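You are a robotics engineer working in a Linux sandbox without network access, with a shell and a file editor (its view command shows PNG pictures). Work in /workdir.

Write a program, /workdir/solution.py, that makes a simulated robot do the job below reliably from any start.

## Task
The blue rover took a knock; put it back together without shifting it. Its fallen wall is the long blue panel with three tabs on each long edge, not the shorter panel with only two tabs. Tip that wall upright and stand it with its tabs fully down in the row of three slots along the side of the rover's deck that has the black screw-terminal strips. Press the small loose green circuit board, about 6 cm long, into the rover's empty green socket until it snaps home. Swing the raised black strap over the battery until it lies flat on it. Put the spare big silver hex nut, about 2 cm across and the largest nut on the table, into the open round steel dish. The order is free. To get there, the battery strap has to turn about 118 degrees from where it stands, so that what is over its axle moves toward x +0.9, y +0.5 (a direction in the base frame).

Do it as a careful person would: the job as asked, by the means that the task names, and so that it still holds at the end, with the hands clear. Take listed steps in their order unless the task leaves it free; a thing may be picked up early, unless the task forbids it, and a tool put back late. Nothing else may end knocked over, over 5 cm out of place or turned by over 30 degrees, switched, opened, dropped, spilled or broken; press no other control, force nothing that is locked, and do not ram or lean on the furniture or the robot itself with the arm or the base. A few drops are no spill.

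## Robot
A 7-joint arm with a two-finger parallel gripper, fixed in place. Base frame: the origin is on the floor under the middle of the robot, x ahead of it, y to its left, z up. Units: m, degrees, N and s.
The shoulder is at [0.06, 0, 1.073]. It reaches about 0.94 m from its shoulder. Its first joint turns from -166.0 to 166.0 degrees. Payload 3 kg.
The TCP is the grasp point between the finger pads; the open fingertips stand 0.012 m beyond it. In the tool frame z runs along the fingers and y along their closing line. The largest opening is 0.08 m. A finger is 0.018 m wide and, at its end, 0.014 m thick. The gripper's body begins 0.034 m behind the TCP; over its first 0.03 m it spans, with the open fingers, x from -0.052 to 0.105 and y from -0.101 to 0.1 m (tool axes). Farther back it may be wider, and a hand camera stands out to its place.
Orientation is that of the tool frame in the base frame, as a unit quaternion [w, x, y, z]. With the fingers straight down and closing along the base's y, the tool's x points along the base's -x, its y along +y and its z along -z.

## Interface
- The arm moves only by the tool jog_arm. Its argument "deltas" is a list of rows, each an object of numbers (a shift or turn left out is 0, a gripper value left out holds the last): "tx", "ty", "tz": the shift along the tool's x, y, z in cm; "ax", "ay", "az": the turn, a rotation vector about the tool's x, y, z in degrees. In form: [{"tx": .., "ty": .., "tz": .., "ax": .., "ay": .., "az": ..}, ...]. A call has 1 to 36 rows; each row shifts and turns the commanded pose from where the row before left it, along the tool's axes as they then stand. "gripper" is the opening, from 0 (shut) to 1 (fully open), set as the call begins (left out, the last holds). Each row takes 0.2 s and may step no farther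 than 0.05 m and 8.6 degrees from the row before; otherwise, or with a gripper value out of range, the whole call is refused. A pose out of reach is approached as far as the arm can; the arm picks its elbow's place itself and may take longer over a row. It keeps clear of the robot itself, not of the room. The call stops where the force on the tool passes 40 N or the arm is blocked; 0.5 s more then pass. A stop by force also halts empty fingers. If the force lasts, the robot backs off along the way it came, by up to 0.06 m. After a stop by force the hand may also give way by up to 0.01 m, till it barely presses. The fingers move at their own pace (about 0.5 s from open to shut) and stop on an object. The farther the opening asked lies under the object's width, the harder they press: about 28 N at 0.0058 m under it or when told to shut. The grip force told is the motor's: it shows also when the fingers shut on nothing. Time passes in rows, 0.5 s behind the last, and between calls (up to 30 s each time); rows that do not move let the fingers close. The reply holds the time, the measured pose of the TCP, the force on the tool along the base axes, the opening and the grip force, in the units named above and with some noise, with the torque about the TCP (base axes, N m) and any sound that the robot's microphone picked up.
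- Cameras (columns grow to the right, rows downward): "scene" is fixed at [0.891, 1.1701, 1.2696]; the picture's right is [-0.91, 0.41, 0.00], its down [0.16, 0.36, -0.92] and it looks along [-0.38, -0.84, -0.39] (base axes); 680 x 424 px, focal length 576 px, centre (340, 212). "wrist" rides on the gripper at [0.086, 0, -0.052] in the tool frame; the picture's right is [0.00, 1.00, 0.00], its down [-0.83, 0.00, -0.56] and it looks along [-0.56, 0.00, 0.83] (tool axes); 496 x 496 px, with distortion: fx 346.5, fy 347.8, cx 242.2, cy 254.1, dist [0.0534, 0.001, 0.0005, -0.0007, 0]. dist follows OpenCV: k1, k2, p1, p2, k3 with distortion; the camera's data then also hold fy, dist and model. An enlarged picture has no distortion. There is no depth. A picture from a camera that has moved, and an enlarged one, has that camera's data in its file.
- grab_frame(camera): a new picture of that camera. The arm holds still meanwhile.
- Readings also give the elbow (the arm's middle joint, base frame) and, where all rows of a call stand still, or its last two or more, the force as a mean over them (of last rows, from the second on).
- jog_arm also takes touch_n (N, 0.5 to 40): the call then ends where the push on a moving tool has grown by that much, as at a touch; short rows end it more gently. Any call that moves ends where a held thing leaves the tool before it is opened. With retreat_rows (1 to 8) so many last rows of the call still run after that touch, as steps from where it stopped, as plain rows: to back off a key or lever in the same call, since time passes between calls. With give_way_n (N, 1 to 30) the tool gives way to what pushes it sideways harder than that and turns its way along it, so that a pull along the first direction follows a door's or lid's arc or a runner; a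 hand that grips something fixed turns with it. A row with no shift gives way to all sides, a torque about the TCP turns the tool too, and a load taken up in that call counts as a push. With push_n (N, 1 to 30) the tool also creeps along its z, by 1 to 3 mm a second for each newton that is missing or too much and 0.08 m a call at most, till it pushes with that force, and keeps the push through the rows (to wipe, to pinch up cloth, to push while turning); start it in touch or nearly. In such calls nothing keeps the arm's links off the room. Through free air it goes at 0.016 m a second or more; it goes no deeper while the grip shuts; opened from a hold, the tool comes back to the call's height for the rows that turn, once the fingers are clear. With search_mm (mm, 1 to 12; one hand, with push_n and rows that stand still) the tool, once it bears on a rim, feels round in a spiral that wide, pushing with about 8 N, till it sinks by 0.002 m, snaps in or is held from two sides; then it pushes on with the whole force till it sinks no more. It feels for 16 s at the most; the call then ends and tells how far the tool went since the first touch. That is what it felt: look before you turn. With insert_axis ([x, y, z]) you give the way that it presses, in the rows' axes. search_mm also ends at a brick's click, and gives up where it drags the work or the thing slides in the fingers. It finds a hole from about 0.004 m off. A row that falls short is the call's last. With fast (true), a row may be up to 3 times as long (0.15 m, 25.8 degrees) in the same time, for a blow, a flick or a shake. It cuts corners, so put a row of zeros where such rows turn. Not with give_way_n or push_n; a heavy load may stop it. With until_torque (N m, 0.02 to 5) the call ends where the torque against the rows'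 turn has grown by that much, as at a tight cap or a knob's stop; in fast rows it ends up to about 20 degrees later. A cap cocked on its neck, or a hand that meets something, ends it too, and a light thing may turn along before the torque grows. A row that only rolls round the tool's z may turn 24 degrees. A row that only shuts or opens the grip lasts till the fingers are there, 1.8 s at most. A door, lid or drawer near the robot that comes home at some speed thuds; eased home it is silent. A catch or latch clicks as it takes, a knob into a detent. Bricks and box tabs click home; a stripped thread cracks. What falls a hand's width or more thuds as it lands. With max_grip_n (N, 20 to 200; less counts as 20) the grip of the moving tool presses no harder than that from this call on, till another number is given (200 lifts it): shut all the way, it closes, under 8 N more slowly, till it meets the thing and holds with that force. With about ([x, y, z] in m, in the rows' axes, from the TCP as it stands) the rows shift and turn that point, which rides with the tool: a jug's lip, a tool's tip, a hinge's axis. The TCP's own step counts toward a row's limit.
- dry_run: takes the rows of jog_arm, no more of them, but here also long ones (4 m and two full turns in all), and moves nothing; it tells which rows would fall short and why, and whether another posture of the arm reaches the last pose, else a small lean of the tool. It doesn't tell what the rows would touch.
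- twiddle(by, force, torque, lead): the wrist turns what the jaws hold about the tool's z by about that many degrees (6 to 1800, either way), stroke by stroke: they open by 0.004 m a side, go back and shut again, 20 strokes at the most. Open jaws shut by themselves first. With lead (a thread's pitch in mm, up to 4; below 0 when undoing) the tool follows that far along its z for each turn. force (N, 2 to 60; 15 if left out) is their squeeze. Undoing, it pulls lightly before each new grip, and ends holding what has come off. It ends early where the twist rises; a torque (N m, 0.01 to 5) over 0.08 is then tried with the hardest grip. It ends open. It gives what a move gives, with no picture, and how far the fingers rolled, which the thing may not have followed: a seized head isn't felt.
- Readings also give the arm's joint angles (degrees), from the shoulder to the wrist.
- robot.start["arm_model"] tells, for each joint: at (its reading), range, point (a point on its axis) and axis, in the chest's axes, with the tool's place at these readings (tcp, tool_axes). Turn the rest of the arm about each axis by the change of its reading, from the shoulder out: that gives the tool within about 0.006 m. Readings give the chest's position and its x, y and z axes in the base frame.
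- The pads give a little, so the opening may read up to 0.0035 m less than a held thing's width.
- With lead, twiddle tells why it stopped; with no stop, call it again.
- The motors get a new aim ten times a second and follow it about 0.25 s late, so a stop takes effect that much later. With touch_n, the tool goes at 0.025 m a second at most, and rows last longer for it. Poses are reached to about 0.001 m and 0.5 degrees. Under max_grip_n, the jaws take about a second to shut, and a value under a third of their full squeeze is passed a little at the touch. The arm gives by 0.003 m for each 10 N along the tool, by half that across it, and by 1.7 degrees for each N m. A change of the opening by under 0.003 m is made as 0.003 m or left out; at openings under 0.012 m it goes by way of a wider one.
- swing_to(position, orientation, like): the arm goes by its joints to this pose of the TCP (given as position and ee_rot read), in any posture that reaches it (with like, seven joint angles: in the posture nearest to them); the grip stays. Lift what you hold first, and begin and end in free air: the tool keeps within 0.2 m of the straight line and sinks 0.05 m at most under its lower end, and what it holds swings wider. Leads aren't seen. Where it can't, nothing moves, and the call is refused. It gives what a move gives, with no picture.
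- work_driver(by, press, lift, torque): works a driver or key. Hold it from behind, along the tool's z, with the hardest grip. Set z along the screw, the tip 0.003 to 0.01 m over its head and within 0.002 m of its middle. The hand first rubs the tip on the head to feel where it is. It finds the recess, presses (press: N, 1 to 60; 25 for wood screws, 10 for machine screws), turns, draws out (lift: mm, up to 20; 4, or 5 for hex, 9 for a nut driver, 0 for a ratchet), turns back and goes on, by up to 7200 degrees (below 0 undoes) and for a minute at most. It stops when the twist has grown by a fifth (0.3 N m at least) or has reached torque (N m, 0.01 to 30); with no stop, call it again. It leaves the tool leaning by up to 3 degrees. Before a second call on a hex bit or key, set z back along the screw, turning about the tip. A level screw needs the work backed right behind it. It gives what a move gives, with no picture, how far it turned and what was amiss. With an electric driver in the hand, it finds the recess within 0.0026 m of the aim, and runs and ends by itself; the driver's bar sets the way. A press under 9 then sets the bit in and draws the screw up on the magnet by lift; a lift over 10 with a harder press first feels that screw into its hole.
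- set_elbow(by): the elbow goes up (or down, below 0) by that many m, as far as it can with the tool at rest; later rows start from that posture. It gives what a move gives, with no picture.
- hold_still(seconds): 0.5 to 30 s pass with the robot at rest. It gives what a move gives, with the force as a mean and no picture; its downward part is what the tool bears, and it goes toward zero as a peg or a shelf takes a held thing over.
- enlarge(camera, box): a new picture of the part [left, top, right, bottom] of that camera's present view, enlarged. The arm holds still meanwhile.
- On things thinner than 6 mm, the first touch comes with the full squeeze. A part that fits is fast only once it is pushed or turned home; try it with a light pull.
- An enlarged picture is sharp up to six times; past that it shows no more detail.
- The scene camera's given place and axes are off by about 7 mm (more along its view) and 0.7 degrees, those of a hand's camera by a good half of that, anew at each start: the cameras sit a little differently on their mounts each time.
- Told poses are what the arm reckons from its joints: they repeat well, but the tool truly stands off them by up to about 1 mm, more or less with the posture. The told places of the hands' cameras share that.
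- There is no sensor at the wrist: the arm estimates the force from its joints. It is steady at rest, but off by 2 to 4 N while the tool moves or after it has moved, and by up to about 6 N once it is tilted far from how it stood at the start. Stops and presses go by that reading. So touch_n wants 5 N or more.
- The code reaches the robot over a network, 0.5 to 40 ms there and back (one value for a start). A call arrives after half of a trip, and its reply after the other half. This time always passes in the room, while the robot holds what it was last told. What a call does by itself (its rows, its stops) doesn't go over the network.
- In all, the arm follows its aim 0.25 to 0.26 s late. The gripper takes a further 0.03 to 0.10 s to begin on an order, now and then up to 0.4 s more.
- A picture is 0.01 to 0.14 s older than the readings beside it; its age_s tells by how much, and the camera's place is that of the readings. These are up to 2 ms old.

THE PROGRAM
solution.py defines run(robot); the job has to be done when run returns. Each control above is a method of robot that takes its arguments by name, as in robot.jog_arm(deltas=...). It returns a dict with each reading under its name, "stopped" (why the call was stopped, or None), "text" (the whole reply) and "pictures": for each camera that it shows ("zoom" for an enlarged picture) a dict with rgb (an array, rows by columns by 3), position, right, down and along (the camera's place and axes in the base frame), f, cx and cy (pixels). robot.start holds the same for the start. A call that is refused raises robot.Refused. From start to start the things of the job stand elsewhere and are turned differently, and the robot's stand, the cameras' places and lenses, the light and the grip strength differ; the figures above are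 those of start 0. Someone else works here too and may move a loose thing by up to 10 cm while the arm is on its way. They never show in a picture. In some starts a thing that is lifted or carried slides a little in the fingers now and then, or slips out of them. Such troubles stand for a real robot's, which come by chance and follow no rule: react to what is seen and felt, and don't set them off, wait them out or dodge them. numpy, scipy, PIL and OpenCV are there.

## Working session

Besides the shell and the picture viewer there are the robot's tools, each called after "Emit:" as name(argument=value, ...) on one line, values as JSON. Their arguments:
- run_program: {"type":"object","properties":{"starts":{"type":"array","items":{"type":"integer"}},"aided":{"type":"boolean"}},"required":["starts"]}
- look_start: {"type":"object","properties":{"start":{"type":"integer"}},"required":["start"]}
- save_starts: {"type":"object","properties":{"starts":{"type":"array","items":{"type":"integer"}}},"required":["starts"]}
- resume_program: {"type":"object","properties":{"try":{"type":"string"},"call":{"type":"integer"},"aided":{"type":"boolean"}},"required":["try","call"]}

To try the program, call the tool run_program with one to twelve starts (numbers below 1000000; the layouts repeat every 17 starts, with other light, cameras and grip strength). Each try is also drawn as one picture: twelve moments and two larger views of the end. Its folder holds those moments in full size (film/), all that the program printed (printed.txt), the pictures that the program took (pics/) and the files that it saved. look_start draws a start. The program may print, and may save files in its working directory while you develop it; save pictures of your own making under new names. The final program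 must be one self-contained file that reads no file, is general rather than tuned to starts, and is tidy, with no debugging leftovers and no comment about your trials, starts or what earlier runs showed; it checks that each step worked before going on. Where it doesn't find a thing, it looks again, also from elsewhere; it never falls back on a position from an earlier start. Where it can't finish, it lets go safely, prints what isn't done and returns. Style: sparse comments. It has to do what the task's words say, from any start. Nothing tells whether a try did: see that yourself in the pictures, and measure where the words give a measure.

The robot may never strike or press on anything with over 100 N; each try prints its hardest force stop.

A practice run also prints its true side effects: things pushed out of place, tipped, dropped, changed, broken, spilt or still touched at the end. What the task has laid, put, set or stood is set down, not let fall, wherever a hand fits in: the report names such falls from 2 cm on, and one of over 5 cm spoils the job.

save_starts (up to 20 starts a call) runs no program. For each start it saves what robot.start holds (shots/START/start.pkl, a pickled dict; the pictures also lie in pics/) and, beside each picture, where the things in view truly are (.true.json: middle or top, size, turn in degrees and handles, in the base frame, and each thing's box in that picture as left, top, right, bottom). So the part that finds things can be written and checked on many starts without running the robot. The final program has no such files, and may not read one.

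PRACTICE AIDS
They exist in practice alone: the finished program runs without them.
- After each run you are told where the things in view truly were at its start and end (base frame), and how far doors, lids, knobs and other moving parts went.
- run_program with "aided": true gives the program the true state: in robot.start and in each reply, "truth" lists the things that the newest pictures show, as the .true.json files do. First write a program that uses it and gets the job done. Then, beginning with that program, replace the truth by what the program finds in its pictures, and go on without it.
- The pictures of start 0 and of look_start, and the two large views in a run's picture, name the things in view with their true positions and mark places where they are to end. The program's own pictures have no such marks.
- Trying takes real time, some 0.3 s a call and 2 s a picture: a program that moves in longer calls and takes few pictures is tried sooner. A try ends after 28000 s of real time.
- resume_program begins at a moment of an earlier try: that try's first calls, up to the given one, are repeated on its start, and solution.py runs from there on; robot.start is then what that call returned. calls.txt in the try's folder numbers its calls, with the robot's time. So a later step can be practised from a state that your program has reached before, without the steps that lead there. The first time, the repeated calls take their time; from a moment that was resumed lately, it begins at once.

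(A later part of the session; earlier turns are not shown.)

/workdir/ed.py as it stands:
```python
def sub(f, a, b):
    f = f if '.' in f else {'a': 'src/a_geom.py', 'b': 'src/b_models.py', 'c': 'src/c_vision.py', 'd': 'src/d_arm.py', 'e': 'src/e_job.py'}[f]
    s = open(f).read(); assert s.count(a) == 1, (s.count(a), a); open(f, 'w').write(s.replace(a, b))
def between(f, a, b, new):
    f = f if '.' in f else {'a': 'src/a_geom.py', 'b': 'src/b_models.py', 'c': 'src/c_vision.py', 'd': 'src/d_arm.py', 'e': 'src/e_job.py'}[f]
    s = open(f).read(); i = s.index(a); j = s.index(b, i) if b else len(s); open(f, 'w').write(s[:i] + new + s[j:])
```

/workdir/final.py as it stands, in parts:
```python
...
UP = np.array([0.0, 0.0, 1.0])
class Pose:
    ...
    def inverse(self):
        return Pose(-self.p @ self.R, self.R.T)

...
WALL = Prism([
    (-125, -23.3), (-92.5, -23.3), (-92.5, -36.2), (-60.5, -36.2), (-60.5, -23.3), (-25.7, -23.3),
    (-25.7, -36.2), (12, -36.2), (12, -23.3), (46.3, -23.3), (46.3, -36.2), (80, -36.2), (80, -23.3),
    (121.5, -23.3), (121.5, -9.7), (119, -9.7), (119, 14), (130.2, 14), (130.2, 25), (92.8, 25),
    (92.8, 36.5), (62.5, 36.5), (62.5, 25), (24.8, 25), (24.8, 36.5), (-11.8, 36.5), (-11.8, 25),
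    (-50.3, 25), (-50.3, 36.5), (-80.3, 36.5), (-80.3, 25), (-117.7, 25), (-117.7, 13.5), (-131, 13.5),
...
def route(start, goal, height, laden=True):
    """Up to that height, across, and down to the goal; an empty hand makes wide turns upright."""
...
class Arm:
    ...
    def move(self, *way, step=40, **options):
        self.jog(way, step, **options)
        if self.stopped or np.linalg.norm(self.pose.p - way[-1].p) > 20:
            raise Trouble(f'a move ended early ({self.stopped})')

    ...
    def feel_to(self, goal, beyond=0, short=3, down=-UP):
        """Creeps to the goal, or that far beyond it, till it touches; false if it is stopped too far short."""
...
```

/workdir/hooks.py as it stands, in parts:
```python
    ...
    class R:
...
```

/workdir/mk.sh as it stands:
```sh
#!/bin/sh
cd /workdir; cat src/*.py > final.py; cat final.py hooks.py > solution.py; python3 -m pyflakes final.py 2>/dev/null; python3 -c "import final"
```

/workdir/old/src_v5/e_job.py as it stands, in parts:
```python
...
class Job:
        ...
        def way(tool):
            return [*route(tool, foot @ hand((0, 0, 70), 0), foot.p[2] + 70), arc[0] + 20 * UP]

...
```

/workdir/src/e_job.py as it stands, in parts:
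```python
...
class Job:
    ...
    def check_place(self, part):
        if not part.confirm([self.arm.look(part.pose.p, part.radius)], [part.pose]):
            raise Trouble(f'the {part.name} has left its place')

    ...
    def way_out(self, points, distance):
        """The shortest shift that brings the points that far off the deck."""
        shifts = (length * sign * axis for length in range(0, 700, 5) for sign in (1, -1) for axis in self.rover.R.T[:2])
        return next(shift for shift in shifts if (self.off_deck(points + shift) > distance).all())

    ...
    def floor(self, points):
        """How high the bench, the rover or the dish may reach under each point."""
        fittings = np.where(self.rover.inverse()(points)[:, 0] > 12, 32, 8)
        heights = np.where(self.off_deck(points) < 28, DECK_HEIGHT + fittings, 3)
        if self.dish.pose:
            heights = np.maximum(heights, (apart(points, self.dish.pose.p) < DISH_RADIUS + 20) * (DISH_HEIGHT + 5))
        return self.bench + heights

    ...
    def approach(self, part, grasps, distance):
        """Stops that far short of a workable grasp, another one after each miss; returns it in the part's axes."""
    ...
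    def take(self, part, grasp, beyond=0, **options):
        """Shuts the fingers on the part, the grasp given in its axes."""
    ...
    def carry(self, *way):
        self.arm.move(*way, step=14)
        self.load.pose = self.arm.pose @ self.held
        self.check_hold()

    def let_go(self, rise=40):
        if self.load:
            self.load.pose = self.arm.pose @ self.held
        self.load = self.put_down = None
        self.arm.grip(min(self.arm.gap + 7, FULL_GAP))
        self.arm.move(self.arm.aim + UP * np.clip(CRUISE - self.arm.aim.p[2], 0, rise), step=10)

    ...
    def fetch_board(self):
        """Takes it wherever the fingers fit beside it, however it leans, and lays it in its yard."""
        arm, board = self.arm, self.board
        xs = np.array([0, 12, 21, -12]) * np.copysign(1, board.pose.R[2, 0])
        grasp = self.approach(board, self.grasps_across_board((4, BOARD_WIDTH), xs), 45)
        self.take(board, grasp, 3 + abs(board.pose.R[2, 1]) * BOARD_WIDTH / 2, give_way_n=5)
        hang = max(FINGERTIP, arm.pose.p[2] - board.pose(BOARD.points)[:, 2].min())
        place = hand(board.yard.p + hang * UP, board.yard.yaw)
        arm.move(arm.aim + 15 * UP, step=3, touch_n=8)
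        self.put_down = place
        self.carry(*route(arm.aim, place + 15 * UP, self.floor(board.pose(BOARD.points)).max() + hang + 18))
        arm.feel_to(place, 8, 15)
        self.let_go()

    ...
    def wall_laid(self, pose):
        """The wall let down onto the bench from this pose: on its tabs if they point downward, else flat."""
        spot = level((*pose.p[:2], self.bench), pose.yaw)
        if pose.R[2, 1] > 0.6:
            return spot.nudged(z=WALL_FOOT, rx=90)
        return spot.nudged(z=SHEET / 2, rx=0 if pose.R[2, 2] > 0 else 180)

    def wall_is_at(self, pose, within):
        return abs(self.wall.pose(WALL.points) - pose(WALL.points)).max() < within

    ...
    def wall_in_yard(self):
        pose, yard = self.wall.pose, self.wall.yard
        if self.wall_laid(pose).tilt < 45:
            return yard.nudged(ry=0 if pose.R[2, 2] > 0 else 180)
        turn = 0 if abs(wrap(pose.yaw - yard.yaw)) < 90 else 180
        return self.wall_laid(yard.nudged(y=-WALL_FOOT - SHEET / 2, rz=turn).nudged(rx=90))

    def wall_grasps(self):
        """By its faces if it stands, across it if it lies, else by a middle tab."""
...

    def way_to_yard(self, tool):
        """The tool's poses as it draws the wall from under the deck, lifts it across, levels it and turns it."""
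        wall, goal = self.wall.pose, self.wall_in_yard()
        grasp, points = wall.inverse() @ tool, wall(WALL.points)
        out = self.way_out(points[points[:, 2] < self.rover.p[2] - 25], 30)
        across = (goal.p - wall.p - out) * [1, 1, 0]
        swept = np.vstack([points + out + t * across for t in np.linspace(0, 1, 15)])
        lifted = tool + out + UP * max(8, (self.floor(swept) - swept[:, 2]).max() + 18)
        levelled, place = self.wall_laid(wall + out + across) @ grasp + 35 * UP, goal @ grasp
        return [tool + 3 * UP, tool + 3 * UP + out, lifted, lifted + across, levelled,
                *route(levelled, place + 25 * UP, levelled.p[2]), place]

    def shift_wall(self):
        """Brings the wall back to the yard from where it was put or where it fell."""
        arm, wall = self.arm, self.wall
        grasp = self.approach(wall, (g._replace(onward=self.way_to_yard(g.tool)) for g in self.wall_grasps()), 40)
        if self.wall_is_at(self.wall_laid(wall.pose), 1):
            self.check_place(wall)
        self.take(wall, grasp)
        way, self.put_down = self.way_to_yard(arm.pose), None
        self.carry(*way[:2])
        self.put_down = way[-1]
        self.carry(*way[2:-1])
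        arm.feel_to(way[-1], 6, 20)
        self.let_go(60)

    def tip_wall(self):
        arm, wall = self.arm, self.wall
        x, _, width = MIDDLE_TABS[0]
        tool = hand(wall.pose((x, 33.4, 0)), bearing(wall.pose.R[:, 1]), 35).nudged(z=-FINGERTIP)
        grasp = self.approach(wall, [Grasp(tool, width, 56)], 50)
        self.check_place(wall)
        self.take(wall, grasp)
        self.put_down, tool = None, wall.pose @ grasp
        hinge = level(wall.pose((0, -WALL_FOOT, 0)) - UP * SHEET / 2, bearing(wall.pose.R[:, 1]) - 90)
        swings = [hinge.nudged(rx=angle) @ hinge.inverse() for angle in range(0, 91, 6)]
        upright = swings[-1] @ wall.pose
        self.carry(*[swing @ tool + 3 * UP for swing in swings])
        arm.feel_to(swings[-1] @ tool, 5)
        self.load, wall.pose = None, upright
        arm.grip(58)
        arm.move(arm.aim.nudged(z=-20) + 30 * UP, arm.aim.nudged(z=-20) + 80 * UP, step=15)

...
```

View /workdir/runs/042_start7/steps.png

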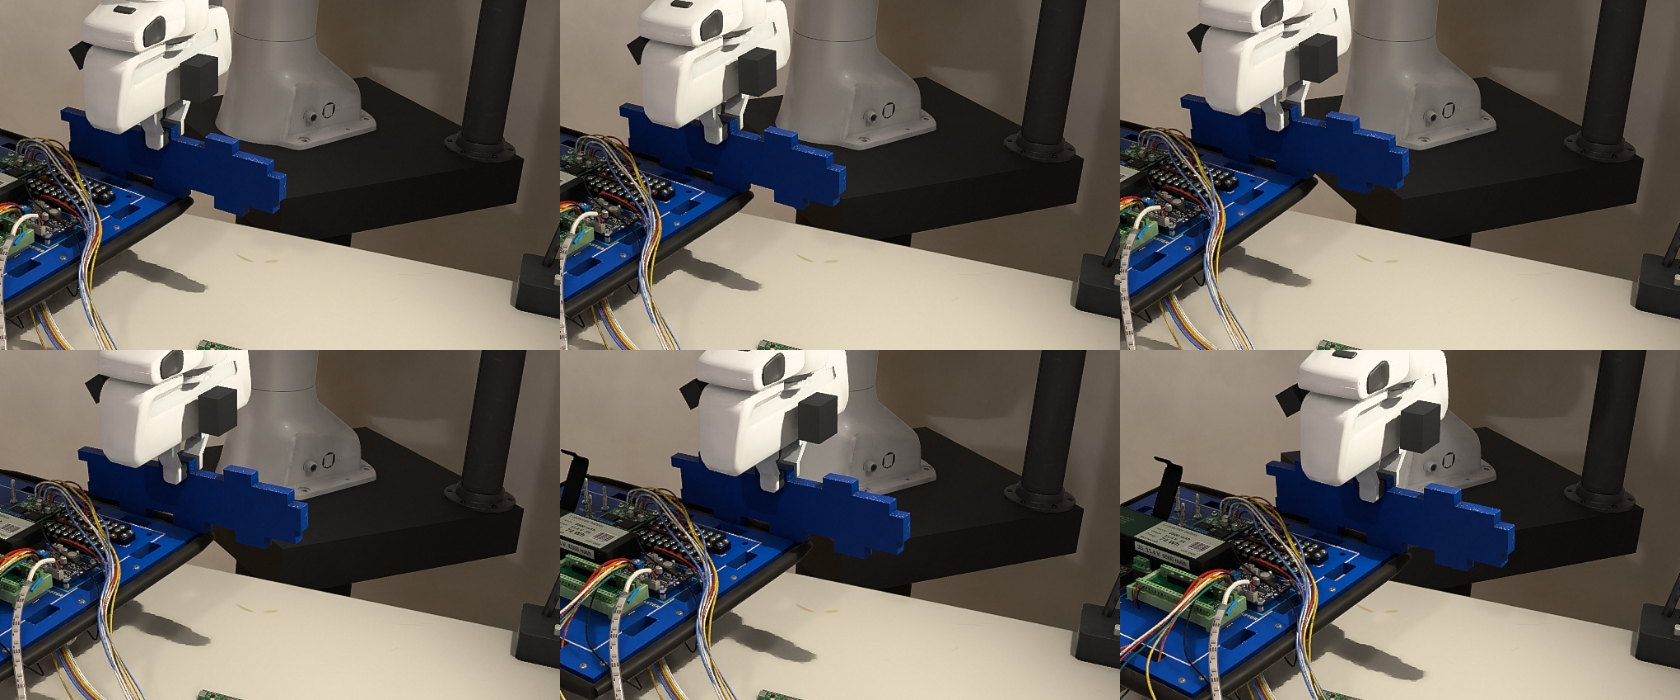

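```bash
cd /workdir && cat > solution.py <<'E'
def run(robot):
    def p(tag, r): print(tag, r['clock'], r['width'], r['grasp_force'], r['ft_force'], r['stopped'])
    p('start', robot.start)
    for o in ({}, {'max_grip_n': 100}, {'max_grip_n': 199}, {'max_grip_n': 40}, {'max_grip_n': 200}):
        p('open', robot.jog_arm(deltas=[{}], gripper=0.45))
        p(o, robot.jog_arm(deltas=[{}], gripper=0, **o))
        p('held', robot.hold_still(seconds=1))
    r = robot.jog_arm(deltas=[{'tz': -0.8}], touch_n=8); p('lift', r); print(r['position'])
E
```

```text
(no output)
```

Emit:
resume_program(try="041_start7", call=254)

```text
start 7: the program ran to its end; ended at 427 s after 16 calls; force stops 0; side effects: wall panel is still touched; picture: runs/043_start7/film.png
truly, at the start (base frame, m): slotted wall panel middle [0.198, 0.447, 0.746], turned -60.0 degrees; far deck slots top [0.438, 0.211, 0.812], turned 120.0 degrees; rover chassis middle [0.504, 0.358, 0.805], turned 120.0 degrees; battery strap middle [0.54, 0.198, 0.88], turned to 120.0 degrees (shut -3.0, open 170.0); nut middle [0.332, 0.544, 0.744], turned 135.0 degrees; steel parts dish middle [0.238, 0.606, 0.752], turned -43.0 degrees; motor nut middle [0.503, 0.17, 0.827], turned 120.0 degrees; motor nut middle [0.517, 0.143, 0.827], turned 120.0 degrees; motor nut middle [0.524, 0.183, 0.827], turned 120.0 degrees; motor nut middle [0.54, 0.155, 0.827], turned 120.0 degrees; rover battery middle [0.565, 0.236, 0.839], turned 120.0 degrees; drive wheel middle [0.484, 0.142, 0.778], turned to 0.0 degrees (shut 0.0, open 360.0); caster nut middle [0.482, 0.326, 0.827], turned 120.0 degrees; balance wire middle [0.622, 0.085, 0.798]; motor nut middle [0.637, 0.245, 0.827], turned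 120.0 degrees; balance wire middle [0.625, 0.086, 0.799]
truly, at the end (base frame, m): slotted wall panel middle [0.363, 0.305, 0.862], turned 121.0 degrees; rover chassis middle [0.504, 0.358, 0.805], turned 120.0 degrees; battery strap middle [0.54, 0.198, 0.88], turned to 120.3 degrees (shut -3.0, open 170.0); nut middle [0.332, 0.544, 0.744], turned 135.0 degrees; steel parts dish middle [0.238, 0.606, 0.752], turned -43.0 degrees; rover battery middle [0.565, 0.236, 0.839], turned 120.0 degrees; timber stand middle [0.56, 0.251, 0.776], turned 120.0 degrees; controller module middle [0.375, 0.474, 0.742], turned 135.0 degrees; drive wheel middle [0.694, 0.259, 0.778], turned to 0.0 degrees (shut 0.0, open 360.0); balance wire middle [0.63, 0.089, 0.798]; mandrel card middle [0.642, 0.511, 0.742], turned 136.0 degrees; cutting bit card middle [0.664, 0.468, 0.743], turned 136.0 degrees; battery power lead middle [0.666, 0.089, 0.798]; battery return lead middle [0.675, 0.095, 0.796]; zip bag middle [0.706, 0.419, 0.742], its own corners [[0.751, 0.436, 0.74], [0.718, 0.465, 0.74], [0.661, 0.402, 0.74], [0.693, 0.374, 0.74]], 100% lying open; work lamp switch middle [0.042, 0.515, 0.774], slid to 0.008 (shut 0.0, open 0.008)
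truly, parts that move: battery strap turns from -3 (shut) to 170 (open) degrees: 120 at the start, 120 to 120.3 on the way, 120.3 at the end; drive wheel turns from 0 (shut) to 360 (open) degrees: 0 at the start, 0 to 0 on the way, 0 at the end; work lamp switch slides from 0 (shut) to 8 (open) mm: 8 at the start, 8 to 8 on the way, 8 at the end
start 408.7 0.0126 35.1 [-2.4, -0.6, 1.0] None
open 409.6 0.0356 0.0 [-1.4, -0.2, 0.8] None
{} 410.5 0.0126 35.7 [-2.7, -0.7, 0.6] None
held 412.1 0.0126 35.0 [-3.1, -0.6, 0.5] None
open 413.0 0.0356 0.1 [-2.0, 0.6, -0.1] None
{'max_grip_n': 100} 413.9 0.0126 35.2 [-2.7, -0.2, -0.3] None
held 415.4 0.0126 34.7 [-2.8, -0.1, -0.3] None
open 416.4 0.0356 0.0 [-1.1, 0.7, 0.4] None
{'max_grip_n': 199} 417.5 0.0126 35.4 [-1.1, 0.2, 0.4] None
held 419.0 0.0126 34.5 [-1.1, 0.0, 0.4] None
open 420.0 0.0356 0.0 [-0.5, -0.5, 0.1] None
{'max_grip_n': 40} 420.9 0.0126 34.7 [-1.0, -0.3, -0.1] None
held 422.4 0.0126 35.1 [-0.7, -0.3, 0.0] None
open 423.4 0.0356 0.1 [-0.4, -0.2, -1.0] None
{'max_grip_n': 200} 424.3 0.0126 35.4 [-0.9, -0.5, -0.8] None
held 425.8 0.0126 35.0 [-1.0, -0.6, -0.8] None
lift 426.8 0.0126 35.1 [-2.0, -0.9, 1.2] stopped in row 1: the force on the tool changed by as much as was asked; the commanded pose now lies on the row's line, as far along as the tool got
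[0.365, 0.3049, 0.8918]
```

```bash
cd /workdir && python3 - <<'E'
from ed import *
between('e', "    def way_to_yard(self", "    def tip_wall", '''    def way_to_yard(self, tool):
        """The tool's poses as it draws the wall from under the deck, lifts it over, levels it and turns it."""
        wall, goal, row = self.wall.pose, self.wall_in_yard(), self.rover.R[:, 1]
        grasp, points = wall.inverse() @ tool, wall(WALL.points)
        out = self.way_out(points[points[:, 2] < self.rover.p[2] - 25], 30)
        across = (goal.p - wall.p - out) * [1, 1, 0]
        along = row * (across @ row)
        shifts = [*np.linspace(0, along, 15), *np.linspace(along, across, 15)]
        swept = np.vstack([points + out + shift for shift in shifts])
        lifted = tool + out + UP * max(10, (self.floor(swept) - swept[:, 2]).max() + 18)
        levelled, place = self.wall_laid(wall + out + across) @ grasp + 35 * UP, goal @ grasp
        return [tool + 3 * UP, tool + 3 * UP + out, lifted, lifted + along, lifted + across, levelled,
                *route(levelled, place + 25 * UP, levelled.p[2]), place]

    def shift_wall(self):
        """Brings the wall back to the yard from where it was put or where it fell."""
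        arm, wall = self.arm, self.wall
        grasp = self.approach(wall, (g._replace(onward=self.way_to_yard(g.tool)) for g in self.wall_grasps()), 40)
        if self.wall_is_at(self.wall_laid(wall.pose), 1):
            self.check_place(wall)
        self.take(wall, grasp)
        way, self.put_down = self.way_to_yard(arm.pose), None
        self.carry(*way[:2])
        self.lift_gently(way[-1])
        self.carry(*way[2:-1])
        arm.feel_to(way[-1], 6, 20)
        self.let_go(60)

''')
sub('e', '''    def let_go(self, rise=40):''', '''    def lift_gently(self, put_down):
        """A load that is caught on the rover is left there; a free one has that place to be put down."""
        self.put_down = None
        self.arm.move(self.arm.aim + 8 * UP, step=2, touch_n=8)
        self.put_down = put_down

    def let_go(self, rise=40):''')
sub('e', '''        arm.move(arm.aim + 15 * UP, step=3, touch_n=8)
        self.put_down = place
''', '''        self.lift_gently(place)
''')
sub('e', "lifted = tool + out + UP * max(10,", "lifted = tool + out + UP * max(12,")
E
./mk.sh; cp -r src old/src_v6
```

```text
(no output)
```

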